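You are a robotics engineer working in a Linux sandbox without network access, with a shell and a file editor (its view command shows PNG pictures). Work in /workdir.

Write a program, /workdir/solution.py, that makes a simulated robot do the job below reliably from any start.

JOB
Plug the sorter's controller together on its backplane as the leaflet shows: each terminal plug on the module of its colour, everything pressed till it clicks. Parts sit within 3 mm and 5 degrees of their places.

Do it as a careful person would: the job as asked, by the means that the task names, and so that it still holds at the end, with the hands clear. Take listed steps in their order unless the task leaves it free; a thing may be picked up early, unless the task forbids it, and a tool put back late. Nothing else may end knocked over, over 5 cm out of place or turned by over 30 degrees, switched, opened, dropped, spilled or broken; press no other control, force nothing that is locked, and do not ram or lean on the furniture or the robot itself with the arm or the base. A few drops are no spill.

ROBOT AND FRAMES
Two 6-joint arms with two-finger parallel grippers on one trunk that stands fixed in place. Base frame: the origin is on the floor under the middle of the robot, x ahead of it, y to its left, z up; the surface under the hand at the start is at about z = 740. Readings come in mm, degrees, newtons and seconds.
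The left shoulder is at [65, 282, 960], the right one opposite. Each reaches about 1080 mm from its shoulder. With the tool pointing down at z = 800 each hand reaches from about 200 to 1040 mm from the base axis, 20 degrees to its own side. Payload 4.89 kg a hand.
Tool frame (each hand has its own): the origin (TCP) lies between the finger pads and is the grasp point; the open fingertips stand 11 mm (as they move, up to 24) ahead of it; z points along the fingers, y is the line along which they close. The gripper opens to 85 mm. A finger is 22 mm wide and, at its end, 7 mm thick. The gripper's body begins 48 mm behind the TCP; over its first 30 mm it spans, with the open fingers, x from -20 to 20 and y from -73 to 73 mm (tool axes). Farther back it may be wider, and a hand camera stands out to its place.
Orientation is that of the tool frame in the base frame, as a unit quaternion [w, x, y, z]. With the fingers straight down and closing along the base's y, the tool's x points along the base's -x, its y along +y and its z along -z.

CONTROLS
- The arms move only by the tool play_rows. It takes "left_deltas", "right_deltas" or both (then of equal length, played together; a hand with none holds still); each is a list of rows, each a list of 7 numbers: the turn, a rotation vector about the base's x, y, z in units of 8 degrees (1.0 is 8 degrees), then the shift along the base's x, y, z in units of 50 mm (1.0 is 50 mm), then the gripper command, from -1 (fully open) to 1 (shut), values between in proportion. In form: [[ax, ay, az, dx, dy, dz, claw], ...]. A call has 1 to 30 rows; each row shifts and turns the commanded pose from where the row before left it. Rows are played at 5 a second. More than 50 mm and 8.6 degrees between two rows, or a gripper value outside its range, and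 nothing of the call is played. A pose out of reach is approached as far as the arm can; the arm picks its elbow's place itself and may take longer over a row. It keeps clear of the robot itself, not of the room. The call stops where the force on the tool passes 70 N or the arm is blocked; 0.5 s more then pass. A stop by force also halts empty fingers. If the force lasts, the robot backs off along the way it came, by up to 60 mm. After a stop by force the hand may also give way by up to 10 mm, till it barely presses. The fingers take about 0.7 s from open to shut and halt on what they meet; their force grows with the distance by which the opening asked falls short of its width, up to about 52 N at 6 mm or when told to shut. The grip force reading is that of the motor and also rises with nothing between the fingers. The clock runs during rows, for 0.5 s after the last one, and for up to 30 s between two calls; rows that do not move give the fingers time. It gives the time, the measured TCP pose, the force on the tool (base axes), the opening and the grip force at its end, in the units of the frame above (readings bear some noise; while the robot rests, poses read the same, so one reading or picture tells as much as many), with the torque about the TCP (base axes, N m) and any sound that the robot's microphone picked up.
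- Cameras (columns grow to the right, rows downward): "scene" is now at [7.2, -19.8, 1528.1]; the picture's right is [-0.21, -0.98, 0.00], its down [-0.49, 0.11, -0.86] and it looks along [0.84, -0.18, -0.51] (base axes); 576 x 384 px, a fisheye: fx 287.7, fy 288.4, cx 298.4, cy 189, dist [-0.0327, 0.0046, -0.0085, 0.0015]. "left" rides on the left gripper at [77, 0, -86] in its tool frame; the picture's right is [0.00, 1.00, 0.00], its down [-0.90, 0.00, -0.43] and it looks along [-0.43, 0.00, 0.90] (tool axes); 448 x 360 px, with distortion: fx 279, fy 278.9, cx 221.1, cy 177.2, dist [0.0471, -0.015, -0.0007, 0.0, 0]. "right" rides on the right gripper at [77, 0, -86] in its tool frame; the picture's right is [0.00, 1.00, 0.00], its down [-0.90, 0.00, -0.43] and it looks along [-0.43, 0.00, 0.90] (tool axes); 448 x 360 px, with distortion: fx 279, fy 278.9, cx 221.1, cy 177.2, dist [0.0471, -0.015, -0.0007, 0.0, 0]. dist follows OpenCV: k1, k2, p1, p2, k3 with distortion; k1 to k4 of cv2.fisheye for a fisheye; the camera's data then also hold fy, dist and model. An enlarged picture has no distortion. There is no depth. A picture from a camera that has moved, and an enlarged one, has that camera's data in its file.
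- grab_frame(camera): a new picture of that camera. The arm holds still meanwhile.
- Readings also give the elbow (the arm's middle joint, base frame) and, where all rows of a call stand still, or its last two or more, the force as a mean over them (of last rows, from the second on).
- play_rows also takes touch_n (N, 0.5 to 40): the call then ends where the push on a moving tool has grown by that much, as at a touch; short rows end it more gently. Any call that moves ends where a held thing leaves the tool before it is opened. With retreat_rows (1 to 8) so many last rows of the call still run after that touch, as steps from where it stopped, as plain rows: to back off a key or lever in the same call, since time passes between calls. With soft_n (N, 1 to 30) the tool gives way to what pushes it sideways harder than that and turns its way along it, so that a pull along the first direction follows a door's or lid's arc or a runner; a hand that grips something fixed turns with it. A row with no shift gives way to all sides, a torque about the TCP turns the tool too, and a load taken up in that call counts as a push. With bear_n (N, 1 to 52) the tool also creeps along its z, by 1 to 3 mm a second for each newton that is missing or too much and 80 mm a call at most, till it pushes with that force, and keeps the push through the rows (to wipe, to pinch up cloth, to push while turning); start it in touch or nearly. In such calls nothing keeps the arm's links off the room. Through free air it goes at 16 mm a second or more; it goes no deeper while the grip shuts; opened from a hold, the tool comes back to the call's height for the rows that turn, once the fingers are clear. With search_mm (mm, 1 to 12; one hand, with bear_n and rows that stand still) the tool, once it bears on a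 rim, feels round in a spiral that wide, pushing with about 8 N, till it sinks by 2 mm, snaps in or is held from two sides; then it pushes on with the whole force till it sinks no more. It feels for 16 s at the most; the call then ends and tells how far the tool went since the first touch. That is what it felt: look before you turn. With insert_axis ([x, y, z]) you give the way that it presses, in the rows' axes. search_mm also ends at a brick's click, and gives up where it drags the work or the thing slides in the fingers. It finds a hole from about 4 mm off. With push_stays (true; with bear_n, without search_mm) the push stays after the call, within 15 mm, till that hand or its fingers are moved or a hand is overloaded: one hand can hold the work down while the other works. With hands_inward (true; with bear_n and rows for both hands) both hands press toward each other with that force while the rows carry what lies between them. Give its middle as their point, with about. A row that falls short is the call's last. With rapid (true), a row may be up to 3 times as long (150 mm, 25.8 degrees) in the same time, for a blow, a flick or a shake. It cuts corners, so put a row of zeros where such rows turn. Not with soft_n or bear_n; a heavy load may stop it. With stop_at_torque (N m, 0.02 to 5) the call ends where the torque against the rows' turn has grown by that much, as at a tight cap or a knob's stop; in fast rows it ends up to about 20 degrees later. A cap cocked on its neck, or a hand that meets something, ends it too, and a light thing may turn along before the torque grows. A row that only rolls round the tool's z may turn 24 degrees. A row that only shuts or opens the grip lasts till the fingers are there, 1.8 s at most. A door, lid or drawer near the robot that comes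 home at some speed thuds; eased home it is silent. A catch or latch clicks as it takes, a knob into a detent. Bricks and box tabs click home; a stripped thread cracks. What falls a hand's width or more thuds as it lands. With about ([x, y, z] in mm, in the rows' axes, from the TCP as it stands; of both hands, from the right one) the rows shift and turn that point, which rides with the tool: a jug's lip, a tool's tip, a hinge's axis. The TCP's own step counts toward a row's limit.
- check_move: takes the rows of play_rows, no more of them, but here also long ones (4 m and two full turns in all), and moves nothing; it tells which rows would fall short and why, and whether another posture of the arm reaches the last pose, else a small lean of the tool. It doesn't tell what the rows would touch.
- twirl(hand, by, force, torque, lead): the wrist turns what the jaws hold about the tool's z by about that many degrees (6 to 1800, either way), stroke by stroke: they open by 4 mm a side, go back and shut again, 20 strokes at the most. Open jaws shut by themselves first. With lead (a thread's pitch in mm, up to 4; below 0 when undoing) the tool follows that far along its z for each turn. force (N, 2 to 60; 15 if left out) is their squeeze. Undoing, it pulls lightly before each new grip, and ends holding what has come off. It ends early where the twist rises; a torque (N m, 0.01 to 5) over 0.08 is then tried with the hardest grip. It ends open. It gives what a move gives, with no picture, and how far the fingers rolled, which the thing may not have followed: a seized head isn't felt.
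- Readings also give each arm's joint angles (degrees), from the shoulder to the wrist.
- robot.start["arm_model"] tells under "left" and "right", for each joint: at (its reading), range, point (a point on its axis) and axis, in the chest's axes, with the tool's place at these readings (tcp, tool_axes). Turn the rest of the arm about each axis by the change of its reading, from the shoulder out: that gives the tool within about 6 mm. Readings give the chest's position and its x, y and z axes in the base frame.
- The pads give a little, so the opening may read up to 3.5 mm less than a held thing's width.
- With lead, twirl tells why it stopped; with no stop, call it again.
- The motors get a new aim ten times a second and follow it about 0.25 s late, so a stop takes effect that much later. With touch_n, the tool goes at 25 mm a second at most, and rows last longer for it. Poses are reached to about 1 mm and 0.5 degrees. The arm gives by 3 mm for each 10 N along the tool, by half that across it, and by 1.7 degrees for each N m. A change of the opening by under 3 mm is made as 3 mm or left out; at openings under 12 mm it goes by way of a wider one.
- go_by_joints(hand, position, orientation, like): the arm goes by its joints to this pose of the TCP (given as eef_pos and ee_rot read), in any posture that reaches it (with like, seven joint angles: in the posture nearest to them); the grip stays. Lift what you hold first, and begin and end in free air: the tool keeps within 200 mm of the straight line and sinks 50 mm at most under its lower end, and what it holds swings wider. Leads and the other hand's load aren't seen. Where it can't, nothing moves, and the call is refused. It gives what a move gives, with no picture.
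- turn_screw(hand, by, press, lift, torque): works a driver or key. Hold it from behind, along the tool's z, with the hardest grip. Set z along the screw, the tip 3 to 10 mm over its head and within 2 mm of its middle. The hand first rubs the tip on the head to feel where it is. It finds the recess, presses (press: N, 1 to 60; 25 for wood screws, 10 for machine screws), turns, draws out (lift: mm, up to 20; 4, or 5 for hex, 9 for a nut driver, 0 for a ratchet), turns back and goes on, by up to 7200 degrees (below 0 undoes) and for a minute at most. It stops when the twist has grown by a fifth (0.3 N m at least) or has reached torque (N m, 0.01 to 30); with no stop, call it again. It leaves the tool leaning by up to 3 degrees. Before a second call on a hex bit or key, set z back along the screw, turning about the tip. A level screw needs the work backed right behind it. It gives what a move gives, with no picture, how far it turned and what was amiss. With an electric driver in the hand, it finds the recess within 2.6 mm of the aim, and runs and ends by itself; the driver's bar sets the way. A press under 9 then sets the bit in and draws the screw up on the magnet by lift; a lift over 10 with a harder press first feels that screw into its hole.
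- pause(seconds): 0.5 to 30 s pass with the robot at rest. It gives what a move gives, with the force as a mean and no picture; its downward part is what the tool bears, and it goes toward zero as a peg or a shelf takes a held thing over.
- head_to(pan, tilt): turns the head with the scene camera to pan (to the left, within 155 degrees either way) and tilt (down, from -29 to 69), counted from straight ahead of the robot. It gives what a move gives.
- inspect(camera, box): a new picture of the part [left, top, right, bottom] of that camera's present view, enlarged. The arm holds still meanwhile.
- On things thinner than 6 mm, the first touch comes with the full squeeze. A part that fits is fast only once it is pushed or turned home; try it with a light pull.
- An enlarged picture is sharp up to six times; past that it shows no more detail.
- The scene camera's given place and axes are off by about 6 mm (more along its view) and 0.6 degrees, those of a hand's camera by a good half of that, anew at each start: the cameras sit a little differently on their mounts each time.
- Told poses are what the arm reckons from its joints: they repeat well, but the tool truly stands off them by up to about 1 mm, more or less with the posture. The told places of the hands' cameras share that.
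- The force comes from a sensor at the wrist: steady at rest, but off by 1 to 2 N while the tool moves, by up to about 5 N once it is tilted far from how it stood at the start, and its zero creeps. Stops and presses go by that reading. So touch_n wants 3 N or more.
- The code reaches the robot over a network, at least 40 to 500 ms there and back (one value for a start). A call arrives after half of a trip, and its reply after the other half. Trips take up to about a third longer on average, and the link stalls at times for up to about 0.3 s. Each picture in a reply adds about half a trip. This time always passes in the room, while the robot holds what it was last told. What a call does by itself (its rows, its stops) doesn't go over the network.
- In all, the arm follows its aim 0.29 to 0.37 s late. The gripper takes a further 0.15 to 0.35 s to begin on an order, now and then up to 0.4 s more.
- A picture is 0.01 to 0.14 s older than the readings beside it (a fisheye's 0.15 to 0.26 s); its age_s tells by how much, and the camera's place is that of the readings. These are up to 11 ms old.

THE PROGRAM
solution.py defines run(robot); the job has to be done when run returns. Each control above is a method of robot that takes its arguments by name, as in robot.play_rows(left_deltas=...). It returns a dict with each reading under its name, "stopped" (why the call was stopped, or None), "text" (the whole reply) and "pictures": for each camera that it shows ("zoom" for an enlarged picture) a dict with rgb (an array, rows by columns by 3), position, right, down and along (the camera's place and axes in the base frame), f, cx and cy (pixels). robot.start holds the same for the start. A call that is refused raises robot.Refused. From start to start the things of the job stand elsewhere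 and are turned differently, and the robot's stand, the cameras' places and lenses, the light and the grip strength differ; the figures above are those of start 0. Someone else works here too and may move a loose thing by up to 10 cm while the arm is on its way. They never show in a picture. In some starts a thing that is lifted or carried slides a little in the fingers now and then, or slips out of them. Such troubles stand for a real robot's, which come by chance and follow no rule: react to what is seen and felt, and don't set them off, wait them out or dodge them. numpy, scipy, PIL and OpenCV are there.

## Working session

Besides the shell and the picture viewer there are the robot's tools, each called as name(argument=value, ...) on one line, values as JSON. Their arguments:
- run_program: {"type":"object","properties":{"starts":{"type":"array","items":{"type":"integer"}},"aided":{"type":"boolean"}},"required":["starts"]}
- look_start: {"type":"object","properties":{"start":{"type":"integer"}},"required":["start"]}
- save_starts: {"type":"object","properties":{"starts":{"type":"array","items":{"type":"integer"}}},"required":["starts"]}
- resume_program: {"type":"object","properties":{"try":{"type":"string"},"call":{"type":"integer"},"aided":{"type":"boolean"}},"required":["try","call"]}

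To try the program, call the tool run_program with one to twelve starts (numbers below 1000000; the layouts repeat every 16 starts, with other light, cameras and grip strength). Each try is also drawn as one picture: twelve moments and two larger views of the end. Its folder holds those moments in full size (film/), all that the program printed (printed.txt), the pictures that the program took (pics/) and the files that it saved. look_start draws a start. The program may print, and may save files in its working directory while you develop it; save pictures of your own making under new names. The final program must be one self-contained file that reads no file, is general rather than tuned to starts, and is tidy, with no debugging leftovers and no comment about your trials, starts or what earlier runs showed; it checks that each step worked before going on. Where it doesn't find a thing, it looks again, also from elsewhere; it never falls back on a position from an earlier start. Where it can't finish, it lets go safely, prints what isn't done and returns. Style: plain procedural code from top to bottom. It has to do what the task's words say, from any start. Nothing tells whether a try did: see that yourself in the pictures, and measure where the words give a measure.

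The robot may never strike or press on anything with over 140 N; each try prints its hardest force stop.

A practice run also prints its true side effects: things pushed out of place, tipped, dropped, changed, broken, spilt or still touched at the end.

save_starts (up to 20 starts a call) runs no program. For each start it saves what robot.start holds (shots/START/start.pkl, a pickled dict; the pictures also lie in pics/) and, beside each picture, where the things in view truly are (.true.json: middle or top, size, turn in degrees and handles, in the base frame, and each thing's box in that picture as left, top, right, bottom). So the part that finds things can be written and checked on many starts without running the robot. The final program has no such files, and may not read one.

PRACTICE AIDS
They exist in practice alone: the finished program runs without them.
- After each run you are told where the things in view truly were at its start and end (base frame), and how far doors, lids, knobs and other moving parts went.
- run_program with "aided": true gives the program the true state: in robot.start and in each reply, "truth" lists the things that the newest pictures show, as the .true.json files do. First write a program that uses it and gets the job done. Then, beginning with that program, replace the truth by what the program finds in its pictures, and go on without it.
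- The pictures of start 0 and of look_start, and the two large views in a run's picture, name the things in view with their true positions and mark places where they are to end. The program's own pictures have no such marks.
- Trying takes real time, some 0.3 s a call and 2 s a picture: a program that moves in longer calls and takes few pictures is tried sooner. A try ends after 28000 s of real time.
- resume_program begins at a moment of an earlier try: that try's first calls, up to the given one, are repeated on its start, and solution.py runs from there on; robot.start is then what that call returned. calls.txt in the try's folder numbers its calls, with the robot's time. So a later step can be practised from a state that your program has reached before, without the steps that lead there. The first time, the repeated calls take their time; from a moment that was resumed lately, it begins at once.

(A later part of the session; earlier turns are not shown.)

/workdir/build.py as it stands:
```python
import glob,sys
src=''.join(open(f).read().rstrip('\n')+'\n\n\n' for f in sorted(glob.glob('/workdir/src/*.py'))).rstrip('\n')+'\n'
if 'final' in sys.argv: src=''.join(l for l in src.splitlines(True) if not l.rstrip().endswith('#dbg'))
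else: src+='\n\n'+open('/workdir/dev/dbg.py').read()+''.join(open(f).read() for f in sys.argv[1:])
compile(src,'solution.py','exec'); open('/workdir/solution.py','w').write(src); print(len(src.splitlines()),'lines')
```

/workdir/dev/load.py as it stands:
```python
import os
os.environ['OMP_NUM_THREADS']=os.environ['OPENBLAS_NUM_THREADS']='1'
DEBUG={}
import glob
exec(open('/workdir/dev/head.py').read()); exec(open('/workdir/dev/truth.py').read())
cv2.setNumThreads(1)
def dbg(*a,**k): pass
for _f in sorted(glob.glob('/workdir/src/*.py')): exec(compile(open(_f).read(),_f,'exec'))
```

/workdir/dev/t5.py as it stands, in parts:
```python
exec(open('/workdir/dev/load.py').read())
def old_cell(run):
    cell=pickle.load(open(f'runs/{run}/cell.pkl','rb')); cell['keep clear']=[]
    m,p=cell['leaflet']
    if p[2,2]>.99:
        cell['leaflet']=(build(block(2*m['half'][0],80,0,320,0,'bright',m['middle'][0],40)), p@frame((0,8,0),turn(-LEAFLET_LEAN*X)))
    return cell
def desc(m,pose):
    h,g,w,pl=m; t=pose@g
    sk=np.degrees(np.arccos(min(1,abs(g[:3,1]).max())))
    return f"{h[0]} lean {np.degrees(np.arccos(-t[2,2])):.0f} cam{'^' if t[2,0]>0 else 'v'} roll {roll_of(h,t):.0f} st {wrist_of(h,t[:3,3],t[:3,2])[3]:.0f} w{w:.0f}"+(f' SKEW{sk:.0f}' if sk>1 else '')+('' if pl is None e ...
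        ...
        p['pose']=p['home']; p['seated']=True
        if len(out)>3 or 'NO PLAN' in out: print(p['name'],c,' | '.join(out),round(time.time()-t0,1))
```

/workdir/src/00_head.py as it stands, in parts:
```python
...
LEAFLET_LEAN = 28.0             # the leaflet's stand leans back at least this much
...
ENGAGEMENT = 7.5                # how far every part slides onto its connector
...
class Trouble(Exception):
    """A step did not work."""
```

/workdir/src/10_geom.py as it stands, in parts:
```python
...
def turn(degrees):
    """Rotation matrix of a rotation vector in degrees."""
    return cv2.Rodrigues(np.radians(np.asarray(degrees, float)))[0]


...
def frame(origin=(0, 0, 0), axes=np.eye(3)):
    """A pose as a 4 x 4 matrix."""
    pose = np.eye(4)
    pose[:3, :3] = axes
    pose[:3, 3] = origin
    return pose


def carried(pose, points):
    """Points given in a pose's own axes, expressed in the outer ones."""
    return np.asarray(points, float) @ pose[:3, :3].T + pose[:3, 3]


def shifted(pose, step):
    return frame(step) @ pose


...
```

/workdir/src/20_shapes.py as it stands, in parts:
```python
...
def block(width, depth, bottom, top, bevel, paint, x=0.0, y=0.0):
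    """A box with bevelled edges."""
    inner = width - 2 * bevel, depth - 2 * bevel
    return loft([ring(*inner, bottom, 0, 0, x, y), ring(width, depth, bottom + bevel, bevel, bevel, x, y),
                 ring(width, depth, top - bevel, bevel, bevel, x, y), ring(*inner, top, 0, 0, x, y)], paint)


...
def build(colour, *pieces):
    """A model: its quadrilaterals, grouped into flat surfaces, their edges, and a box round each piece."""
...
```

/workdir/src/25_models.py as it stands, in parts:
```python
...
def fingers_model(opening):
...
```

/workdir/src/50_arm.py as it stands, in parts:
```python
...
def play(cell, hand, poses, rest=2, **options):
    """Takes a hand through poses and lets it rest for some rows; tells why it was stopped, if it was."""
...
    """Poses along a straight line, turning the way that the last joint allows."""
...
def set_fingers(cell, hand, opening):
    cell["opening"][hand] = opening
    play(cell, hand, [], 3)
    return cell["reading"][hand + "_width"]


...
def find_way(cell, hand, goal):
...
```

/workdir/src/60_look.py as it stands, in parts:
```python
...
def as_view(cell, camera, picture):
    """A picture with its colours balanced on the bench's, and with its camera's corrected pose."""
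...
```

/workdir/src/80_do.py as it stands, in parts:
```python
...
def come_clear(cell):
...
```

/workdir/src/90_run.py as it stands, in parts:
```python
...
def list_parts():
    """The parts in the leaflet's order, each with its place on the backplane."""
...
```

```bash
sub('60_look.py','slide_search({"model": model, "colour": "green"}, view, guesses, 220, 64)[0][1]','best_few(slide_search(model, view, guesses, 220, 64), 1)[0]')

# ---- geometry
sub('10_geom.py','''def heading(''','''def nearest_axis(vector):
    k = np.argmax(abs(vector))
    return np.sign(vector[k]) * np.eye(3)[k]


def aligning(one, other):
    """The smallest rotation that takes one direction into another, less than 90 degrees off."""
    return turn(unit(np.cross(one, other)) * np.degrees(np.arcsin(norm(np.cross(one, other)))))


def heading(''')

# ---- arm
sub('50_arm.py','''        points = model["middle"] + np.array(list(product((-1, 0, 1), repeat=3))) * (model["half"] - 3)
        balls = np.vstack([balls, np.column_stack([carried(pose, points), np.full(27, 5)])])
''','''        balls = np.vstack([balls, np.column_stack([carried(pose, lattice(model, 3, 3)), np.full(27, 5)])])
''')
setdef('50_arm.py','box_of','''
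def boxes_of(bodies, growth=0.0):
    """The boxes that make up some bodies: their poses and their half sizes."""
    boxes = [(pose @ frame(middle), half + growth) for model, pose in bodies for middle, half in model["boxes"]]
    return [np.array(column) for column in zip(*boxes)]
''')
setdef('50_arm.py','obstacles','''
def fixtures(cell):
    return [(backplane_model(), cell["plate"]), cell["leaflet"]]


def obstacles(cell, bodies, floor=0.0):
    """The boxes of the bodies, the backplane, the leaflet and the bench, whose top may be taken higher."""
    bench = {"boxes": [(-500 * Z, np.array([2000, 2000, 500 + floor]))]}
    return boxes_of([(bench, cell["plate"])] + fixtures(cell) + bodies)
''')
setdef('60_look.py','fixtures','')
setdef('50_arm.py','play','''
def call(cell, control, **arguments):
    try:
        return getattr(cell["robot"], control)(**arguments)
    except cell["robot"].Refused as refusal:
        raise Trouble(refusal) from None


def play(cell, hand, poses, rest=2, **options):
    """Takes a hand through poses and lets it rest for some rows; tells why it was stopped, if it was."""
    claw = 1 - 2 * np.clip(cell["opening"][hand] / FULL_OPENING, 0, 1)
    poses = [tool_pose(cell, hand)] + list(poses)
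    rows = [[*turn_of(after @ inv(before)) / 8, *(after - before)[:3, 3] / 50, claw]
            for before, after in zip(poses, poses[1:])]
    rows = np.array(rows + [[0] * 6 + [claw]] * rest, float).tolist()
    for first in range(0, len(rows), 30):
        cell["reading"] = call(cell, "play_rows", **{hand + "_deltas": rows[first:first + 30]}, **options)
        cell["clicked"] |= any(sound in str(cell["reading"].get("heard")) for sound in ("snap", "click"))
        dbg_reply(cell["reading"], hand)  #dbg
        if cell["reading"]["stopped"]:
            return cell["reading"]["stopped"]
    return None
''')
setdef('50_arm.py','find_way','''
def find_way(cell, hand, goal):
    """The lowest way to above a pose that passes over everything; parts come to the backplane from its front."""
    start, held = tool_pose(cell, hand), cell["held"]
    load = (held["model"], held["in hand"]) if held else None
    opening = max(cell["opening"][hand], cell["reading"][hand + "_width"])
    boxes = obstacles(cell, bodies_of(all_but(cell, held)), (CARRYING_HEIGHT if held else CRUISING_HEIGHT) - 10)

    def clear(pose):
        return room(arm_balls(hand, pose, opening, load), boxes) > 10

    def raised(pose):
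        return next(filter(clear, (shifted(pose, rise * Z) for rise in range(0, 200, 5))), pose)

    first, last = raised(start), raised(goal)
    inward = [rolled(hand, np.array([660, 350 * SIDE[hand], pose[2, 3]]), pose[:3, 2], roll_of(hand, pose))
              for pose in (first, last)]
    routes = [[first, last], [first, *inward, last]]
    across, back, _ = carried(inv(cell["plate"]), goal[:3, 3])
    if held and abs(across) < 150 and back > -125:
        front = shifted(last, -(back + 175) * cell["plate"][:3, 1])
        routes.insert(0, [first, shifted(front, (first - front)[2, 3] * Z), front, last])
    for route, extra in product(routes, range(0, 240, 10)):
        level = min(first[2, 3], last[2, 3]) + extra
        stops = [shifted(pose, max(0, level - pose[2, 3]) * Z) for pose in route]
        way = [pose for pair in zip(stops, stops[1:]) for pose in [pair[0], *glide(hand, *pair, 30)]]
        if all(reaches(hand, pose, 0) and clear(pose) for pose in way):
            return glide(hand, start, stops[0], 25) + way
    raise Trouble("no free way for the arm")
''')
sub('50_arm.py','def glide(hand, start, goal, stride=40.0):','def glide(hand, start, goal, stride):')
sub('00_head.py','''CRUISING_HEIGHT = 60.0          # hands and what they carry cross the bench at least this high
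''','''CRUISING_HEIGHT = 60.0          # empty hands cross the bench at least this high
CARRYING_HEIGHT = 32.0          # parts are carried at least this high
''')

# ---- look
sub('60_look.py','''    robot = cell["robot"]
    robot.head_to(pan=pan, tilt=tilt)
    lens = robot.start["pictures"]["scene"]
''','''    call(cell, "head_to", pan=pan, tilt=tilt)
    lens = cell["robot"].start["pictures"]["scene"]
''')
sub('60_look.py','robot.inspect(camera="scene", box=box)','call(cell, "inspect", camera="scene", box=box)')
sub('60_look.py','robot.inspect(camera=hand, box=box)','call(cell, "inspect", camera=hand, box=box)')
sub('60_look.py','''    robot, tool = cell["robot"], tool_pose(cell, hand)
    lens = robot.start["pictures"][hand]
''','''    lens, tool = cell["robot"].start["pictures"][hand], tool_pose(cell, hand)
''')
sub('60_look.py','''    view["image"] = balanced(view)
''','''    DEBUG['zoom'] = view['n'] = DEBUG.get('zoom', -1) + 1; view['camera'] = camera  #dbg
    view["image"] = balanced(view)
''')
setdef('60_look.py','look_down','''
def look_down(cell, point, radius, distance=120, bearing=0, hands=tuple(SIDE), twist=0):
    """The handiest hand's view of a point, as nearly from a bearing as it reaches.

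    twist takes the camera round the tool.
    """
    boxes = obstacles(cell, bodies_of(cell["parts"]))
    choices = []
    for hand, lean, swing in product(hands, (8, 20, 32, 44), range(-180, 180, 20)):
        axes = turn((bearing + swing) * Z) @ turn((180 - lean) * Y) @ turn(twist * Z)
        tool = frame(point - axes @ (15, 0, distance), axes)
        if reaches(hand, tool, 3) and room(arm_balls(hand, tool, FULL_OPENING), boxes) > 20:
            cost = lean + abs(swing) / 4 + 15 * (hand not in cell["out"]) - 0.04 * SIDE[hand] * point[1]
            choices.append((cost, hand, tool))
    if not choices:
        raise Trouble("no hand gets a view of it")
    _, hand, tool = min(choices, key=lambda choice: choice[0])
    cell["opening"][hand] = FULL_OPENING
    travel(cell, hand, tool)
    return hand_view(cell, hand, point, radius)


def look_around(cell, point, radius, distance):
    """Views of a point from up to four sides."""
    views = []
    for twist in (-135, -45, 45, 135):
        with suppress(Trouble):
            views.append(look_down(cell, point, radius, distance, twist=twist))
    return views
''')
sub('60_look.py','[hand])[1]','[hand])')
sub('00_head.py','from copy import copy','from contextlib import suppress\nfrom copy import copy')
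setdef('60_look.py','bodies_around','''
def bodies_around(cell, part, point=None):
    """The other things near a part, or near a point where it may be, which may hide some of it."""
    point = middle_of(part) if point is None else point
    near = bodies_of(all_but(cell, part)) + fixtures(cell)[:1]
    return [(model, pose) for model, pose in near if norm(pose[:3, 3] - point) < norm(model["half"]) + 110]
''')
setdef('60_look.py','examine','''
def has_room(cell, part, pose):
    """Whether a part can be in a pose without being inside the bench or the controller."""
    boxes = obstacles(cell, bodies_of(other for other in cell["parts"] if other["seated"]))
    return gaps(carried(pose, lattice(part["model"], 5, 0.45 * part["model"]["half"])), boxes).min() > 0


def examine(cell, part):
    """Looks closely where a part is thought to rest; tells whether it is there, and notes how it lies."""
    point = middle_of(part)
    view = look_down(cell, point, 45 + norm(part["model"]["half"]))
    for other in all_but(cell, part):
        if other["pose"] is not None and not other["seated"] and inside(view, project(view, middle_of(other))[0], 15):
            track(cell, other, view)
    dbg_keep('examine', cell, part, [view], point)  #dbg
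    pose, quality = find_resting(part, view, point, 18, bodies_around(cell, part))
    dbg_view('examine', view, part, pose, round(quality, 2), DEBUG.get('sc'), DEBUG.get('fits', [])[:4])  #dbg
    found = quality > 0.62 and has_room(cell, part, pose)
    if found:
        part["pose"] = pose
    return found


def study(cell, part, point):
    """Looks at a point from all sides; tells whether a part is there, and notes how it lies, even askew."""
    model, level = part["model"], cell["plate"][2, 3]
    radius = 40 + norm(model["half"])
    views = look_around(cell, point, radius, 135)
    if len(views) < 2:
        return False
    dbg_keep('study', cell, part, views, point)  #dbg
    others = bodies_around(cell, part, point)
    point = next(iter(likely_places(part, views, point, radius, others + [cell["leaflet"]])), point)
    pose, quality = find_tumbled(part, views, point, others)
    for view in views: dbg_view('study', view, part, pose, *([round(quality, 2), DEBUG.get('sc'), DEBUG.get('fits', [])[:5], point.round()] if view is views[0] else []))  #dbg
    if quality < 0.5 or not has_room(cell, part, pose):
        return False
    flat = resting(model, aligning(pose[:3, :3] @ underside(pose), -Z) @ pose[:3, :3], carried(pose, model["middle"]), level)
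    part["pose"] = flat if max(apart(flat, pose)) < 3 else pose
    return True
''')
setdef('60_look.py','sweep','''
def leads(cell, part, last_seen):
    """Places where a lost part may be: by the head's views, then by the hands' views of the whole bench."""
    views = survey(cell)
    find_loose_parts(cell, views)
    known, pose = fixtures(cell) + bodies_of(all_but(cell, part)), part["pose"]
    part["pose"] = None
    middle = carried(cell["plate"], (0, -10, 30))
    grid = [point for point in bench_grid(cell)[1][::36, 10::42].reshape(-1, 3) if on_bench(cell, point, 0)]
    for point in [last_seen] + sorted(grid + [middle], key=lambda point: norm(point - last_seen)):
        if pose is not None:
            yield carried(pose, part["model"]["middle"])
            pose = find_in_views(cell, part, views, known)
        close = look_around(cell, point, 200, 210)
        dbg_keep('wide', cell, part, close, point)  #dbg
        for place in likely_places(part, close, point, 170, known)[:3] if close else ():
            if on_bench(cell, place, 0) and all(norm(place - other) > 25 for other in part["not at"]):
                yield place
''')
setdef('60_look.py','locate','''
def locate(cell, part):
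    """Finds out exactly how a loose part lies: where it was left or, failing that, by a search."""
    if part["pose"] is not None and not part["in doubt"] and examine(cell, part):
        return
    last_seen = cell["plate"][:3, 3] if part["pose"] is None else middle_of(part)
    part.update({"pose": None, "in doubt": False, "not at": []})
    for point in leads(cell, part, last_seen):
        if study(cell, part, point):
            return
        part["not at"].append(point)
    raise Trouble("it is nowhere to be seen")
''')

# ---- plan
setdef('70_plan.py','underside','')
sub('40_find.py','''def look_alikes(''','''def underside(pose):
    """Which of a part's axes points most nearly down."""
    return nearest_axis(-pose[2, :3])


def look_alikes(''')
setdef('70_plan.py','carrying_grips','''
def settled(model, grip):
    """A grip after the closing fingers have turned and shifted the part square between them."""
    in_hand = inv(grip)
    axes = aligning(in_hand[:3, :3] @ nearest_axis(grip[:3, 1]), Y) @ in_hand[:3, :3]
    return inv(frame(carried(in_hand, model["middle"]) * (1, 0, 1) - axes @ model["middle"], axes))


def width_in(model, grip):
    return 2 * abs(nearest_axis(grip[:3, 1])) @ model["half"]


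def carrying_grips(model, pose):
    """Square grips on a resting part, the best first: (grip, width, what points down when it is put back)."""
    down = underside(pose)
    sides = [axis for axis in AXES if axis @ down == 0]
    for lean, side, hand_side in product((0, 15, 25, 45, 52, 38, 31, 59), sides, (1, -1)):
        along = np.cos(np.radians(lean)) * down + np.sin(np.radians(lean)) * side
        for new_down in [down, side][:1 + (lean > 30)]:
            tip = min(12, 38 - abs(along) @ model["half"]) * along
            for floor in (down, new_down):
                tip -= floor * max(0, tip @ floor + tip_height(along, floor) - abs(floor) @ model["half"])
            yield *grip_at(model["middle"] + tip, along, hand_side * np.cross(down, side), model), new_down


def makeshift_grips(model, pose):
    """Like carrying_grips, but also off the middle, shallow or askew, for a part that lies awkwardly."""
    middle, half = model["boxes"][0]
    points, grips = lattice({"middle": 0, "half": half}, 11, 0), []
    skews = [0 * X] + [size * turn(angle * Y) @ X for size in (10, 20, 30) for angle in range(0, 360, 45)]
    for closing, swing, skew in product(AXES, range(0, 360, 10), skews):
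        along = turn(swing * closing) @ np.roll(closing, 1)
        square = np.column_stack([np.cross(closing, along), closing, along])
        axes, down = square @ turn(skew), nearest_axis(along - 0.25 * Z)
        steepness = -pose[2, :3] @ axes[:, 2]
        if steepness < 0.35:
            continue
        x, y, z = (points @ axes).T
        faces = [side * points @ closing > abs(closing) @ half - 0.1 for side in (1, -1)]
        for aside, depth in product(x.max() * np.array([0, 0.35, -0.35, 0.7, -0.7]), (26, 18, 12, 8)):
            tip = z[abs(x - aside) < 11].min() + depth
            between = (abs(x - aside) < 11) & (z < tip)
            contact = min(between[face].mean() for face in faces) * 4 * half.prod() / (abs(closing) @ half)
            grip = frame(middle + axes @ (aside, (y[between].min() + y[between].max()) / 2,
                                          tip - fingertip(2 * abs(closing) @ half)), axes)
            if contact > 50 and square @ (aside, 0, tip) @ down + tip_height(along, down) < abs(down) @ half:
                cost = norm(skew) / 10 - 2 * steepness + abs(aside) / 20 + 200 / contact
                grips.append((cost, grip, np.ptp(y[between]), down))
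    return [choice[1:] for choice in sorted(grips, key=lambda choice: choice[0])]
''')
sub('10_geom.py','X, Y, Z = np.eye(3)\n','X, Y, Z = np.eye(3)\nAXES = X, Y, Z, -X, -Y, -Z\n')
setdef('70_plan.py','opening_for','''
def opening_for(hand, tool, width, boxes, reserve, own_boxes=None):
    """The opening with which a hand gets in to a grip, round the part's own boxes, and out; 0 if it can't."""
    margin = 2.5 * min(reserve, 1)
    if not (reaches(hand, tool, reserve) and reaches(hand, backed(tool, STANDOFF), reserve)
            and room(arm_balls(hand, tool, min(width, FULL_OPENING)), boxes) > margin):
        return 0
    if own_boxes:
        boxes = [np.concatenate(pair) for pair in zip(boxes, own_boxes)]
    for opening in np.minimum(width + np.array([20, 10, 32, 5]), FULL_OPENING):
        if all(room(arm_balls(hand, backed(tool, back), opening), boxes) > margin for back in (0, 20, 40, STANDOFF)):
            return opening
    return 0
''')
sub('70_plan.py','def places_to_put(cell, part, boxes, down):','def places_to_put(cell, part, down):')
sub('70_plan.py','gaps(spots, (boxes[0][1:], boxes[1][1:]))','gaps(spots, boxes_of(fixtures(cell) + bodies_of(all_but(cell, part))))')
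sub('70_plan.py','''    costs = (norm(spots - here, axis=1) + 0.6 * norm(spots - part["home"][:3, 3], axis=1)
             - 5 * np.minimum(space, 60) + 0.5 * spots[:, 0])
''','''    costs = (norm(spots - here, axis=1) + 0.6 * norm(spots - part["home"][:3, 3], axis=1) + 0.5 * spots[:, 0]
             - 5 * np.minimum(space, 60) - 3 * np.minimum([edge_distance(cell, spot) for spot in spots], 190))
''')
sub('40_find.py','''def on_bench(cell, point, margin):
    """Whether a point is on the bench, that far from its edges, and roughly within reach."""
    return (cv2.pointPolygonTest(cell["bench outline"], (point[0], point[1]), True) > margin
            and np.hypot(point[0] - 60, abs(point[1]) - 420) < 1140)
''','''def edge_distance(cell, point):
    return cv2.pointPolygonTest(cell["bench outline"], (float(point[0]), float(point[1])), True)


def on_bench(cell, point, margin):
    """Whether a point is on the bench, that far from its edges, and roughly within reach."""
    return edge_distance(cell, point) > margin and np.hypot(point[0] - 60, abs(point[1]) - 420) < 1140
''')
setdef('70_plan.py','plan_move','''
def plan_move(cell, part, at_least=0):
    """The first of the fewest moves that take a part home: hand, grip, opening and where to put it."""
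    model, boxes = part["model"], obstacles(cell, bodies_of(all_but(cell, part)))
    hands = sorted(SIDE, key=lambda hand: -SIDE[hand] * part["pose"][1, 3])
    seatings = [(hand, grip, width) for grip, width in seating_grips(part) for hand in SIDE
                if opening_for(hand, part["home"] @ grip, width, boxes, 2)]

    def untried(tool):
        return all(np.any(np.greater(apart(tool, other), (8, 18))) for other in part["failed grips"])

    def last_move(pose, choices, reserve):
        for hand, grip, width in choices:
            opening = opening_for(hand, pose @ grip, width, boxes, reserve)
            if opening and untried(pose @ grip):
                return hand, grip, opening, None
        return None

    @lru_cache(maxsize=None)
    def good_places(down, moves):
        return tee((place for place in places_to_put(cell, part, np.array(down))
                    if (first_move(place, moves, 3) if moves else last_move(place, seatings[:3], 3))), 1)[0]

    def first_move(pose, moves, reserve, grips=carrying_grips):
        own_boxes = boxes_of([(model, pose)])
        for (grip, width, down), hand in product(grips(model, pose), hands):
            opening = tumbles_needed(down) < moves and opening_for(hand, pose @ grip, width, boxes, reserve, own_boxes)
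            if opening and untried(pose @ grip):
                square = settled(model, grip)
                for place in copy(good_places(tuple(down), moves - 1)):
                    if opening_for(hand, place @ square, width_in(model, grip), boxes, 3):
                        return hand, grip, opening, place
        return None

    fewest = max(at_least, tumbles_needed(underside(part["pose"])))
    found = last_move(part["pose"], seatings[:12], 1) if fewest == 0 else None
    tries = (max(fewest, 1), 2), (fewest + 1, 2), (3, 0.7, makeshift_grips), (3, 0.1, makeshift_grips)
    for options in tries if seatings else ():
        found = found or first_move(part["pose"], *options)
    return found
''')
setdef('70_plan.py','gets_shut_in','''
def gets_shut_in(cell, number):
    """Whether the parts that are fitted before this one would keep the hands from it."""
    part = cell["parts"][number]
    boxes = obstacles(cell, [(other["model"], shifted(other["home"], 10 * Z)) for other in cell["parts"][:number]])
    return not any(opening_for(hand, part["pose"] @ grip, width, boxes, 2)
                   for (grip, width, _), hand in product(carrying_grips(part["model"], part["pose"]), SIDE))
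''')
E
cat > src/80_do.py <<'E'
# ------------------------------------------------------------ handling parts

def take(cell, part, hand, grip, opening):
    """Grips a part, after a last look at it from where the hand comes in, and lifts it a little."""
    model, width = part["model"], width_in(part["model"], grip)
    cell["opening"][hand] = opening
    travel(cell, hand, backed(part["pose"] @ grip, STANDOFF))
    view = hand_view(cell, hand, middle_of(part), 15 + norm(model["half"]))
    dbg_keep('take', cell, part, [view], None)  #dbg
    still_there = track(cell, part, view)
    dbg_view('take', view, part, part['pose'])  #dbg
    tool = part["pose"] @ grip
    part["failed grips"].append(tool)
    if not still_there:
        raise Trouble("it is no longer where it was")
    lined_up = backed(tool, STANDOFF - 15)
    play(cell, hand, glide(hand, tool_pose(cell, hand), lined_up, 5) + glide(hand, lined_up, tool, 5), touch_n=6)
    if apart(tool_pose(cell, hand), tool)[0] > 3.5:
        raise Trouble("the fingers did not get round it")
    closed_on_it = set_fingers(cell, hand, width - 13) > width - 9
    tool = tool_pose(cell, hand)
    if not closed_on_it or feel(cell, hand, shifted(tool, 10 * Z), 20):
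        set_fingers(cell, hand, opening)
        raise Trouble("it did not come along")
    part.update({"in hand": inv(settled(model, inv(part["pose"]) @ tool)), "failed grips": [],
                 "gripped": cell["reading"][hand + "_width"]})
    cell["held"] = part
    dbg('  gripped', part['gripped'], width, cell['reading'][hand + '_grip_force'], 't', cell['reading']['t'])  #dbg


def check_hold(cell, part, hand):
    """Measures how a held part sits in the fingers now, in case it has slid; gives the view."""
    model, tool = part["model"], tool_pose(cell, hand)
    part["pose"] = tool @ part["in hand"]
    if abs(cell["reading"][hand + "_width"] - part["gripped"]) > 4:
        raise Trouble("it slipped from the fingers")
    view = hand_view(cell, hand, middle_of(part) - 15 * Z, 25 + norm(model["half"]))
    dbg_keep('hold', cell, part, [view], None)  #dbg
    fits = []
    for sag, twist in product((0, 3, 6, -3), (0, 5, -5)):
        guess = shifted(tool, -sag * Z) @ frame(axes=turn(twist * Y)) @ part["in hand"]
        pose, share = refine(model, guess, [view], (2, 0.5, 2, 0.3, 3, 0.3), bodies_around(cell, part),
                             steps_for(view, middle_of(part)), tool[:3, :3])
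        fits.append((share - 0.008 * sum(apart(pose, part["pose"])), pose))
        if fits[0][0] > 0.6 and max(apart(fits[0][1], part["pose"])) < 1:
            break
    share, pose = max(fits, key=lambda fit: fit[0])
    dbg_view('hold', view, part, pose, round(share, 2), (inv(part['pose']) @ pose)[:3, 3].round(2), turn_of(inv(part['pose']) @ pose).round(2), len(fits), round(fits[0][0], 2))  #dbg
    if share < 0.35:
        raise Trouble("it has shifted in the fingers")
    part.update({"pose": pose, "in hand": inv(tool) @ pose})
    return view


def let_go(cell, hand):
    """Opens the fingers as far as there is room, and draws the hand back."""
    part, tool, width = cell["held"], tool_pose(cell, hand), cell["reading"][hand + "_width"]
    boxes = obstacles(cell, bodies_of(all_but(cell, part)))
    set_fingers(cell, hand, opening_for(hand, tool, width + 1, boxes, 0.5) or width + 11)
    cell["held"] = None
    move(cell, hand, backed(tool, STANDOFF))


def put_down(cell, part, hand, place):
    travel(cell, hand, shifted(place, 20 * Z) @ inv(part["in hand"]))
    check_hold(cell, part, hand)
    tool = place @ inv(part["in hand"])
    if not feel(cell, hand, shifted(tool, 4 * Z)):
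        feel(cell, hand, shifted(tool, -8 * Z), 4, 1.2)
    pose = tool_pose(cell, hand) @ part["in hand"]
    dbg('  put', (pose - place)[:3, 3].round(1), cell['reading'][hand + '_force'])  #dbg
    if pose[2, 3] > place[2, 3] + 6 or cell["reading"][hand + "_width"] < part["gripped"] - 4:
        raise Trouble("it did not come down where it should")
    part["pose"] = place
    let_go(cell, hand)


def press(cell, hand, zero):
    """Pushes straight down, harder and harder, till it clicks; then eases off."""
    axes, pushed = tool_pose(cell, hand)[:3, :3], np.zeros(3)
    give = axes @ np.diag(ARM_GIVE) @ axes.T
    tool = tool_pose(cell, hand)  #dbg
    for force in (12, 22, 32, 42, 50, 56, 60):
        if cell["clicked"]:
            break
        step = give @ (force_on(cell, hand) - zero - force * Z)
        if play(cell, hand, [shifted(tool_pose(cell, hand), step * share) for share in (0.33, 0.67, 1)], 3):
            return
        pushed += step
        dbg('  press', force, (tool_pose(cell, hand) - tool)[:3, 3].round(1), (force_on(cell, hand) - zero).round(1), cell['reading'][hand + '_wrist_torque'])  #dbg
    play(cell, hand, [shifted(tool_pose(cell, hand), -pushed * share) for share in (0.3, 0.6)])


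def insert(cell, part, hand, searching):
    """Sets a held part on its connector and presses it in; if told to, feels for the connector first."""
    aside = 5 * cell["plate"][:3, 0] * (part["sort"] == "module")
    travel(cell, hand, shifted(part["home"], aside + (ENGAGEMENT + 16) * Z) @ inv(part["in hand"]))
    view = check_hold(cell, part, hand)
    plate, share = refine(backplane_model(), cell["plate"], [view], (1, 1, 0.7, 0.05, 0.05, 0.1),
                          bodies_of(cell["parts"]), (3, 2, 2, 1.5))
    dbg('  plate', round(share, 2), (plate - cell['plate'])[:3, 3].round(2))  #dbg
    home = (plate if share > 0.4 else cell["plate"]) @ part["seat"]
    home = dbg_home(cell, part, hand, home)  #dbg
    tool = home @ inv(part["in hand"])
    stopped = feel(cell, hand, shifted(tool, (ENGAGEMENT + 8) * Z), stride=3)
    if stopped:
        raise Trouble(stopped)
    zero = force_on(cell, hand)
    feel(cell, hand, shifted(tool, -3 * Z), 5, 1.2)
    dbg('  touch', (inv(home) @ tool_pose(cell, hand) @ part['in hand'])[:3, 3].round(1), turn_of(inv(home) @ tool_pose(cell, hand) @ part['in hand']).round(1), cell['reading'][hand + '_force'])  #dbg
    if cell["reading"][hand + "_width"] < part["gripped"] - 4:
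        raise Trouble("it slipped from the fingers")
    if searching:
        play(cell, hand, [], 5, bear_n=16, search_mm=4, insert_axis=[0, 0, -1])
        dbg('  search', cell['reading']['text'][:260].replace('\n', ' '), (inv(home) @ tool_pose(cell, hand) @ part['in hand'])[:3, 3].round(1))  #dbg
    press(cell, hand, zero)
    dbg('  end', (inv(home) @ tool_pose(cell, hand) @ part['in hand'])[:3, 3].round(1), cell['reading'][hand + '_force'], cell['clicked'])  #dbg


def height_over_home(cell, part, hand):
    """How far a hand's camera shows a part to stand above its place; None if it does not show there."""
    view = hand_view(cell, hand, middle_of(part), 20 + norm(part["model"]["half"]))
    dbg_keep('home', cell, part, [view], None)  #dbg
    pose, share = max((refine(part["model"], shifted(part["home"], rise * Z), [view], (0.4, 0.4, 2, 0.5, 0.5, 0.3),
                              bodies_around(cell, part), steps_for(view, middle_of(part))[2:]) for rise in (0, 4, 8)),
                      key=lambda fit: fit[1])
    dbg_view('home', view, part, pose, round(share, 2), (inv(part['home']) @ pose)[:3, 3].round(1))  #dbg
    return (pose - part["home"])[2, 3] if share > 0.42 else None


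def push_on_top(cell, part, hand, rise):
    """Presses a part that stands on its connector with the shut fingertips."""
    start, model = tool_pose(cell, hand), part["model"]
    top = carried(part["home"], (model["middle"][2] + model["half"][2] + rise) * Z)
    tool = backed(frame(top, start[:3, :3]), fingertip(0))
    set_fingers(cell, hand, 0)
    feel(cell, hand, shifted(tool, 12 * Z))
    zero = force_on(cell, hand)
    if feel(cell, hand, shifted(tool, -5 * Z), 5, 1.2):
        press(cell, hand, zero)
    move(cell, hand, shifted(tool, 20 * Z))
    move(cell, hand, start)
    set_fingers(cell, hand, part["gripped"] + 20)


def seat(cell, part, hand):
    """Plugs a held part in, lets go of it and makes sure that it is home."""
    cell["clicked"] = False
    insert(cell, part, hand, searching=False)
    if not cell["clicked"] and not feel(cell, hand, shifted(tool_pose(cell, hand), 22 * Z), 40):
        insert(cell, part, hand, searching=True)
    part["pose"] = part["home"]
    let_go(cell, hand)
    rise = height_over_home(cell, part, hand)
    if rise is not None and (rise > 2.5 or not cell["clicked"]):
        push_on_top(cell, part, hand, rise)
        rise = height_over_home(cell, part, hand)
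    part["seated"] = cell["clicked"] or (rise is not None and rise < 1.5)
    if not part["seated"]:
        raise Trouble("it did not click")


def put_aside(cell, part, hand):
    """Lowers whatever the hand holds, however it holds it, onto a free piece of the bench."""
    tool, spots = tool_pose(cell, hand), cell["spots"]
    boxes = boxes_of(fixtures(cell) + bodies_of(all_but(cell, part)))
    nearest = spots[np.argsort(norm(spots - tool[:3, 3], axis=1) + 0.5 * abs(spots[:, 0] - 680))]
    for spot, along in product(nearest, (tool[:3, 2], -Z)):
        goal = rolled(hand, spot + 15 * Z, along, np.clip(roll_of(hand, tool), -150, 150))
        balls = arm_balls(hand, goal, FULL_OPENING, (part["model"], part["in hand"]))
        if reaches(hand, goal, 5) and room(balls, boxes) > 30:
            travel(cell, hand, shifted(goal, 75 * Z))
            feel(cell, hand, shifted(goal, -10 * Z), 5, 3)
            part["pose"] = resting(part["model"], np.eye(3), spot, spot[2])
            return let_go(cell, hand)
    raise Trouble("there is no room to put it down")


def come_clear(cell):
    """After trouble: leaves the working hand empty and drawn back."""
    for hand in cell["out"] if len(cell["out"]) == 1 else ():
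        part, tool = cell["held"], tool_pose(cell, hand)
        if part:
            part["pose"] = tool @ part["in hand"]
        if part and set_fingers(cell, hand, cell["opening"][hand]) > cell["opening"][hand] + 3:
            put_aside(cell, part, hand)
        else:
            cell["held"] = None
            feel(cell, hand, backed(tool, STANDOFF), 15)


def move_once(cell, part, at_least=0):
    """Makes the next move that brings a part nearer home; tells whether a hand can get at it."""
    locate(cell, part)
    found = plan_move(cell, part, at_least)
    if not found: dbg_keep('noplan', cell, part, [], None)  #dbg
    if found:
        hand, grip, opening, place = found
        dbg(' move', part['name'], hand, 'lean', round(np.degrees(np.arccos(min(1, -(part['pose'] @ grip)[2, 2])))), 'skew', round(apart(grip, settled(part['model'], grip))[1]), middle_of(part).round(), None if place is None else place[:3, 3].round(), 't', cell['reading']['t'])  #dbg
        part["in doubt"] = True
        take(cell, part, hand, grip, opening)
        if place is None:
            seat(cell, part, hand)
        else:
            put_down(cell, part, hand, place)
        part["in doubt"] = False
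    return bool(found)


def make_room(cell, part):
    """Takes away the nearest loose neighbour that a hand can get at."""
    point = middle_of(part)
    cell["keep clear"] = [point]
    loose = [other for other in all_but(cell, part) if other["pose"] is not None and not other["seated"]]
    for other in sorted(loose, key=lambda other: norm(middle_of(other) - point)):
        if norm(middle_of(other) - point) < 220 and move_once(cell, other, 1):
            return
    part["in doubt"] = True
    raise Trouble("no hand gets a grip on it")


def work_on(cell, part, only_fetch=False):
    """Brings a part home, or only out to the front of the bench, trying again after trouble."""
    troubles, clear = [], True
    for _ in range(24):
        try:
            if not clear:
                come_clear(cell)
            clear = True
            if not move_once(cell, part, int(only_fetch)):
                make_room(cell, part)
            elif only_fetch or part["seated"]:
                return
        except Trouble as trouble:
            dbg('TROUBLE', part['name'], str(trouble).split(';')[0].split(': ')[-1][:70], 't', cell['reading']['t'])  #dbg
            troubles, clear = troubles + [str(trouble)], False
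            if troubles.count(str(trouble)) > (1 if part["pose"] is None else 5):
                break
    raise Trouble(f"{part['name']}: {troubles[-1] if troubles else 'it gets no nearer its place'}")
E
python3 - <<'E'
exec(open('/workdir/dev/ed.py').read())
sub('50_arm.py','''def call(cell''','''def force_on(cell, hand):
    return np.array(cell["reading"][hand + "_force"], float)


def call(cell''')
sub('00_head.py','''FULL_OPENING = 85.0
''','''FULL_OPENING = 85.0
ARM_GIVE = (0.22, 0.22, 0.42)   # mm of travel that add a newton, along the tool's axes
''')
sub('90_run.py','''             "pose": None, "seated": False, "not at": []} for''','''             "pose": None, "in doubt": False, "seated": False, "not at": [], "failed grips": []}
            for''')
sub('90_run.py','"keep clear": []}','"keep clear": [], "clicked": False}')
sub('90_run.py','''    for hand in sorted(cell["out"]):
        park(cell, hand)
''','''    for _ in range(3):
        with suppress(Trouble):
            come_clear(cell)
            for hand in sorted(cell["out"]):
                park(cell, hand)
''')
E
cat > dev/dbg.py <<'E'
import time, pickle, traceback
DEBUG = {'n': 0, 'ims': [], 'sheets': 0, 'kept': []}
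np.set_printoptions(suppress=True, linewidth=160, legacy='1.25')
def dbg(*a):
    open('dbg.txt', 'a').write(' '.join(str(x) for x in a) + '\n')
def dbg_reply(r, hand):
    if r['stopped'] and 'as was asked' not in r['stopped']: dbg('   stopped:', r['stopped'].split(';')[0][:150], 't', r['t'], r[hand + '_eef_pos'], r[hand + '_width'])
    if r.get('heard'): dbg('   sound:', r['heard'], 't', r['t'])
def dbg_home(cell, part, hand, home): return home
def dbg_keep(tag, cell, part, views, point):
    light = lambda p: {k: copy(v) for k, v in p.items() if k != 'model'}
    DEBUG['kept'].append(dict(tag=tag, n=DEBUG['n'], part=[p is part for p in cell['parts']].index(True), parts=[light(p) for p in cell['parts']], point=point, truth=DEBUG.get('truth'),
        views=[(v['n'], v['camera'], round(cell['reading'][v['camera'] + '_width']), v['fingers'][0][1]) for v in views]))
def dbg_flush():
    ims = DEBUG['ims']
    if ims:
        W = np.zeros((360 * ((len(ims) + 3) // 4), 448 * 4, 3), 'u1')
        for k, i in enumerate(ims): W[360 * (k // 4):360 * (k // 4) + i.shape[0], 448 * (k % 4):448 * (k % 4) + i.shape[1]] = i
        cv2.imwrite(f"sheet{DEBUG['sheets']:02}.jpg", W[..., ::-1]); DEBUG['sheets'] += 1; DEBUG['ims'] = []
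def dbg_view(tag, view, part, pose, *a):
    im = (255 * (np.clip(view['image'], 0, 255) / 255) ** .8).astype('u1')
    if pose is not None:
        bodies = [(part['model'], pose)] + view['fingers']
        flat = flatten(view, bodies)
        for (m, p), col in zip(bodies, ((255, 0, 255), (0, 255, 0))):
            for q in visible_edges(view, flat, m, p, 3)[1].round().astype(int): im[q[1], q[0]] = col
    im = np.ascontiguousarray(im[:360, :448])
    cv2.putText(im, f"{DEBUG['n']} {tag} {part['name']}", (3, 16), 0, .55, (255, 0, 0), 2)
    if a or tag != 'study': dbg('  view', DEBUG['n'], tag, *a)
    DEBUG['n'] += 1
    DEBUG['ims'].append(im)
    if len(DEBUG['ims']) == 12: dbg_flush()
def dbg_parts(cell):
    for p in cell['parts']:
        dbg('found', p['name'], None if p['pose'] is None else (middle_of(p).round(), underside(p['pose'])), sorted([(round(float(l[1]), 2), l[4]) for l in DEBUG['logs'][id(p)]])[::-1][:3])
_run = run
def run(robot):
    try: _run(robot)
    except Exception: dbg(traceback.format_exc()); print(traceback.format_exc()[-600:])
    dbg_flush()
    pickle.dump({**DEBUG['cell'], 'robot': None, 'kept': DEBUG['kept'], 'reading': {k: v for k, v in DEBUG['cell']['reading'].items() if k != 'pictures'}}, open('cell.pkl', 'wb'))
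    print(sum(l.startswith('TROUBLE') for l in open('dbg.txt')), 'troubles')
E
python3 build.py; python3 -m pyflakes solution.py 2>&1 | head
```

```text
1732 lines
python3.13: No module named pyflakes
```

```bash
cd /workdir; cat >> dev/load.py <<'E'
def load_cell(run):
    cell=pickle.load(open(f'/workdir/runs/{run}/cell.pkl','rb')); cell['keep clear']=[]; cell['run']=run
    m,p=cell['leaflet']
    if p[2,2]>.99: p=p@frame((0,8,0),turn(-LEAFLET_LEAN*X))
    cell['leaflet']=(build('any',block(2*m['half'][0],80,0,320,0,'body',m['middle'][0],40)),p)
    cell['parts']=[{**n,**o,'model':n['model']} for n,o in zip(list_parts(),cell['parts'])]
    return cell
def restore(cell,k):
    fs=sorted(glob.glob(f"/workdir/runs/{cell['run']}/pics/*_zoom.json"),key=lambda f:int(f.split('/')[-1].split('_')[0]))
    for p,l in zip(cell['parts'],k['parts']): p.update(l)
    views=[]
    for n,cam,w,tool in k['views']:
        p=json.load(open(fs[n])); p['rgb']=cv2.imread(fs[n][:-4]+'png')[...,::-1].copy()
        v=as_view(cell,cam,p); v['fingers']=[(fingers_model(w),tool)]; views.append(v)
    return cell['parts'][k['part']],views,k['point']
E
python3 - <<'E'
s=open('/workdir/dev/t5.py').read()
i=s.index('def old_cell'); j=s.index('def desc')
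open('/workdir/dev/t5.py','w').write((s[:i]+s[j:]).replace('old_cell','load_cell').replace("if len(out)>3 or 'NO PLAN' in out","if len(out)>4 or 'NO PLAN' in out or 'SKEW' in str(out)"))
E
python3 dev/t5.py 010_start{32,1,18,3,5,14}
cat > dev/sab.py <<'E'


_seat, _work_on, _call, _leads = seat, work_on, call, leads
RNG = {}
def call(cell, control, **a):
    r = _call(cell, control, **a)
    if 'truth' in r and control == 'inspect':
        t = r['truth']; DEBUG['truth'] = t
    return r
def seat(cell, part, hand):
    rng = RNG.setdefault(0, np.random.default_rng(int(1e4 * abs(cell['mount']['left'][0, 3]))))
    if part.setdefault('sab', rng.random() > SHARE): return _seat(cell, part, hand)
    part['sab'] = True
    aside = 5 * cell["plate"][:3, 0] * (part["sort"] == "module")
    goal = shifted(part["home"], aside + (ENGAGEMENT + 16) * Z) @ inv(part["in hand"])
    way = find_way(cell, hand, goal)
    back = rng.choice([0, 1, 1, 1]) * rng.uniform(0, 45 if part['sort'] == 'relay' else 110)
    way = [p for p in way if carried(inv(cell['plate']), p[:3, 3])[1] < -170 or abs(carried(inv(cell['plate']), p[:3, 3])[0]) > 150] + [way[-1]]
    end = shifted(way[-1], -back * cell['plate'][:3, 1] + rng.normal(0, 3) * cell['plate'][:3, 0])
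    stopped = play(cell, hand, way[:-1] + glide(hand, way[-2], end, 30))
    if not stopped:
        o = cell['opening'][hand]; set_fingers(cell, hand, part['gripped'] + rng.choice([4, 14])); play(cell, hand, [shifted(end, 25 * Z), shifted(end, 50 * Z)]); set_fingers(cell, hand, o)
    dbg('SABOTAGE', part['name'], round(back))
    raise Trouble('dropped on purpose')
def leads(cell, part, last_seen):
    DEBUG['wides'] = 0
    return _leads(cell, part, last_seen)
_look_around = look_around
def look_around(cell, point, radius, distance):
    DEBUG['wides'] += radius > 150
    if DEBUG['wides'] > 2: raise Trouble('it is nowhere to be seen')
    return _look_around(cell, point, radius, distance)
def work_on(cell, part, only_fetch=False):
    if part['sort'] == 'plug' and not only_fetch and not [p for p in cell['parts'] if p['name'] == part['colour'] + ' module'][0]['seated']: return
    try: _work_on(cell, part, only_fetch)
    except Trouble as t:
        print('GAVE UP', t); dbg('GAVE UP', t); come_clear(cell)
SHARE = 0.6
E
python3 build.py dev/sab.py
```

```text
START 010_start32
START 010_start1
 fetch yellow module [1016.    4.] r lean 40 camv roll -2 st 794 w78 -> [658.  47.] 1.6
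START 010_start18
START 010_start3
 fetch white relay [994.  18.] l lean 45 cam^ roll -153 st 770 w48 -> [667.  -4.] 0.3
START 010_start5
 fetch grey plug [1011.  158.] l lean 25 camv roll 11 st 778 w44 -> [661. 115.] 0.1
START 010_start14
 fetch red module [1075. -170.] r lean 40 cam^ roll -162 st 811 w78 -> [ 626. -278.] 1.7
1770 lines
```

run_program(starts=[2,7], aided=true)

```text
start 2: the program ran to its end; ended at 1860 s after 772 calls; force stops 0; side effects: none; picture: runs/012_start2/film.png
truly, at the start (base frame, mm): grey power module middle [831.0, 158.0, 765.0], turned -10.0 degrees; teal processor module middle [715.0, -130.0, 763.0], turned 34.0 degrees; blue input module middle [917.0, -382.0, 755.0], turned 72.0 degrees; red output module middle [726.0, -316.0, 755.0], turned -56.0 degrees; green analogue module middle [1062.0, 311.0, 755.0], turned 24.0 degrees; yellow safety module middle [775.0, 376.0, 755.0], turned 29.0 degrees; black bus end module middle [821.0, 430.0, 750.0], turned -108.0 degrees; grey terminal plug middle [826.0, -314.0, 747.0], turned -65.0 degrees; blue terminal plug middle [632.0, -383.0, 747.0], turned 111.0 degrees; green terminal plug middle [819.0, -245.0, 747.0], turned -96.0 degrees; yellow terminal plug middle [728.0, -405.0, 747.0], turned 157.0 degrees; orange relay middle [589.0, 70.0, 751.0], turned 175.0 degrees; white timer relay middle [692.0, -36.0, 751.0], turned -57.0 degrees; orange relay middle [861.0, 309.0, 751.0], turned 154.0 degrees; orange relay middle [936.0, 141.0, 751.0], turned -119.0 degrees
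truly, at the end (base frame, mm): grey power module middle [892.0, 48.0, 791.0], turned -90.0 degrees; teal processor module middle [892.0, -2.0, 787.0], turned -90.0 degrees; blue input module middle [892.0, -42.0, 791.0], turned -90.0 degrees; red output module middle [892.0, -73.0, 791.0], turned -90.0 degrees; green analogue module middle [1047.0, -111.0, 755.0], turned -112.0 degrees; yellow safety module middle [742.0, 225.0, 773.0], turned -150.0 degrees; black bus end module middle [668.0, 301.0, 769.0], turned -150.0 degrees; grey terminal plug middle [826.0, -314.0, 747.0], turned -65.0 degrees; blue terminal plug middle [632.0, -383.0, 747.0], turned 111.0 degrees; green terminal plug middle [819.0, -245.0, 747.0], turned -96.0 degrees; orange relay middle [806.0, 28.0, 784.0], turned -90.0 degrees; white timer relay middle [692.0, -36.0, 751.0], turned -57.0 degrees; orange relay middle [806.0, -128.0, 784.0], turned -90.0 degrees; orange relay middle [806.0, -76.0, 784.0], turned -90.0 degrees
GAVE UP green module: no free way for the arm
GAVE UP yellow module: no free way for the arm
GAVE UP black module: no free way for the arm
GAVE UP grey plug: no free way for the arm
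GAVE UP blue plug: no free way for the arm
GAVE UP red plug: no free way for the arm
GAVE UP white relay: no free way for the arm
Not fitted: green module, yellow module, black module, grey plug, blue plug, red plug, green plug, yellow plug, white relay
35 troubles

start 7: the program ran to its end; ended at 4405 s after 1664 calls; force stops 0; side effects: none; picture: runs/012_start7/film.png
truly, at the start (base frame, mm): grey power module middle [862.0, 257.0, 765.0], turned -123.0 degrees; teal processor module middle [982.0, -201.0, 763.0], turned 174.0 degrees; blue input module middle [851.0, -382.0, 755.0], turned 154.0 degrees; red output module middle [738.0, -261.0, 755.0], turned -175.0 degrees; green analogue module middle [890.0, 141.0, 755.0], turned -139.0 degrees; yellow safety module middle [718.0, 318.0, 755.0], turned -6.0 degrees; black bus end module middle [1089.0, 199.0, 750.0], turned -27.0 degrees; grey terminal plug middle [888.0, -253.0, 747.0], turned -14.0 degrees; blue terminal plug middle [822.0, -265.0, 747.0], turned -44.0 degrees; red terminal plug middle [711.0, -384.0, 747.0], turned 164.0 degrees; green terminal plug middle [704.0, -19.0, 747.0], turned -14.0 degrees; yellow terminal plug middle [950.0, -301.0, 747.0], turned -152.0 degrees; orange relay middle [771.0, 140.0, 751.0], turned -62.0 degrees; white timer relay middle [697.0, 129.0, 751.0], turned 120.0 degrees; orange relay middle [986.0, 307.0, 751.0], turned 43.0 degrees; orange relay middle [707.0, 64.0, 751.0], turned 141.0 degrees
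truly, at the end (base frame, mm): grey power module middle [892.0, 48.0, 790.0], turned -90.0 degrees; teal processor module middle [892.0, -2.0, 787.0], turned -90.0 degrees; blue input module middle [892.0, -41.0, 791.0], turned -90.0 degrees; red output module middle [892.0, -73.0, 791.0], turned -90.0 degrees; green analogue module middle [892.0, -105.0, 791.0], turned -90.0 degrees; yellow safety module middle [892.0, -136.0, 791.0], turned -90.0 degrees; black bus end module middle [892.0, -163.0, 787.0], turned -90.0 degrees; blue terminal plug middle [899.0, -41.0, 828.0], turned -90.0 degrees; red terminal plug middle [899.0, -73.0, 828.0], turned -90.0 degrees; green terminal plug middle [899.0, -105.0, 828.0], turned -90.0 degrees; yellow terminal plug middle [899.0, -136.0, 828.0], turned -90.0 degrees; orange relay middle [806.0, -76.0, 784.0], turned -90.0 degrees; white timer relay middle [806.0, -24.0, 784.0], turned -90.0 degrees; orange relay middle [806.0, -128.0, 784.0], turned -90.0 degrees; orange relay middle [806.0, 28.0, 784.0], turned -90.0 degrees
All parts are fitted and have clicked home.
19 troubles
```

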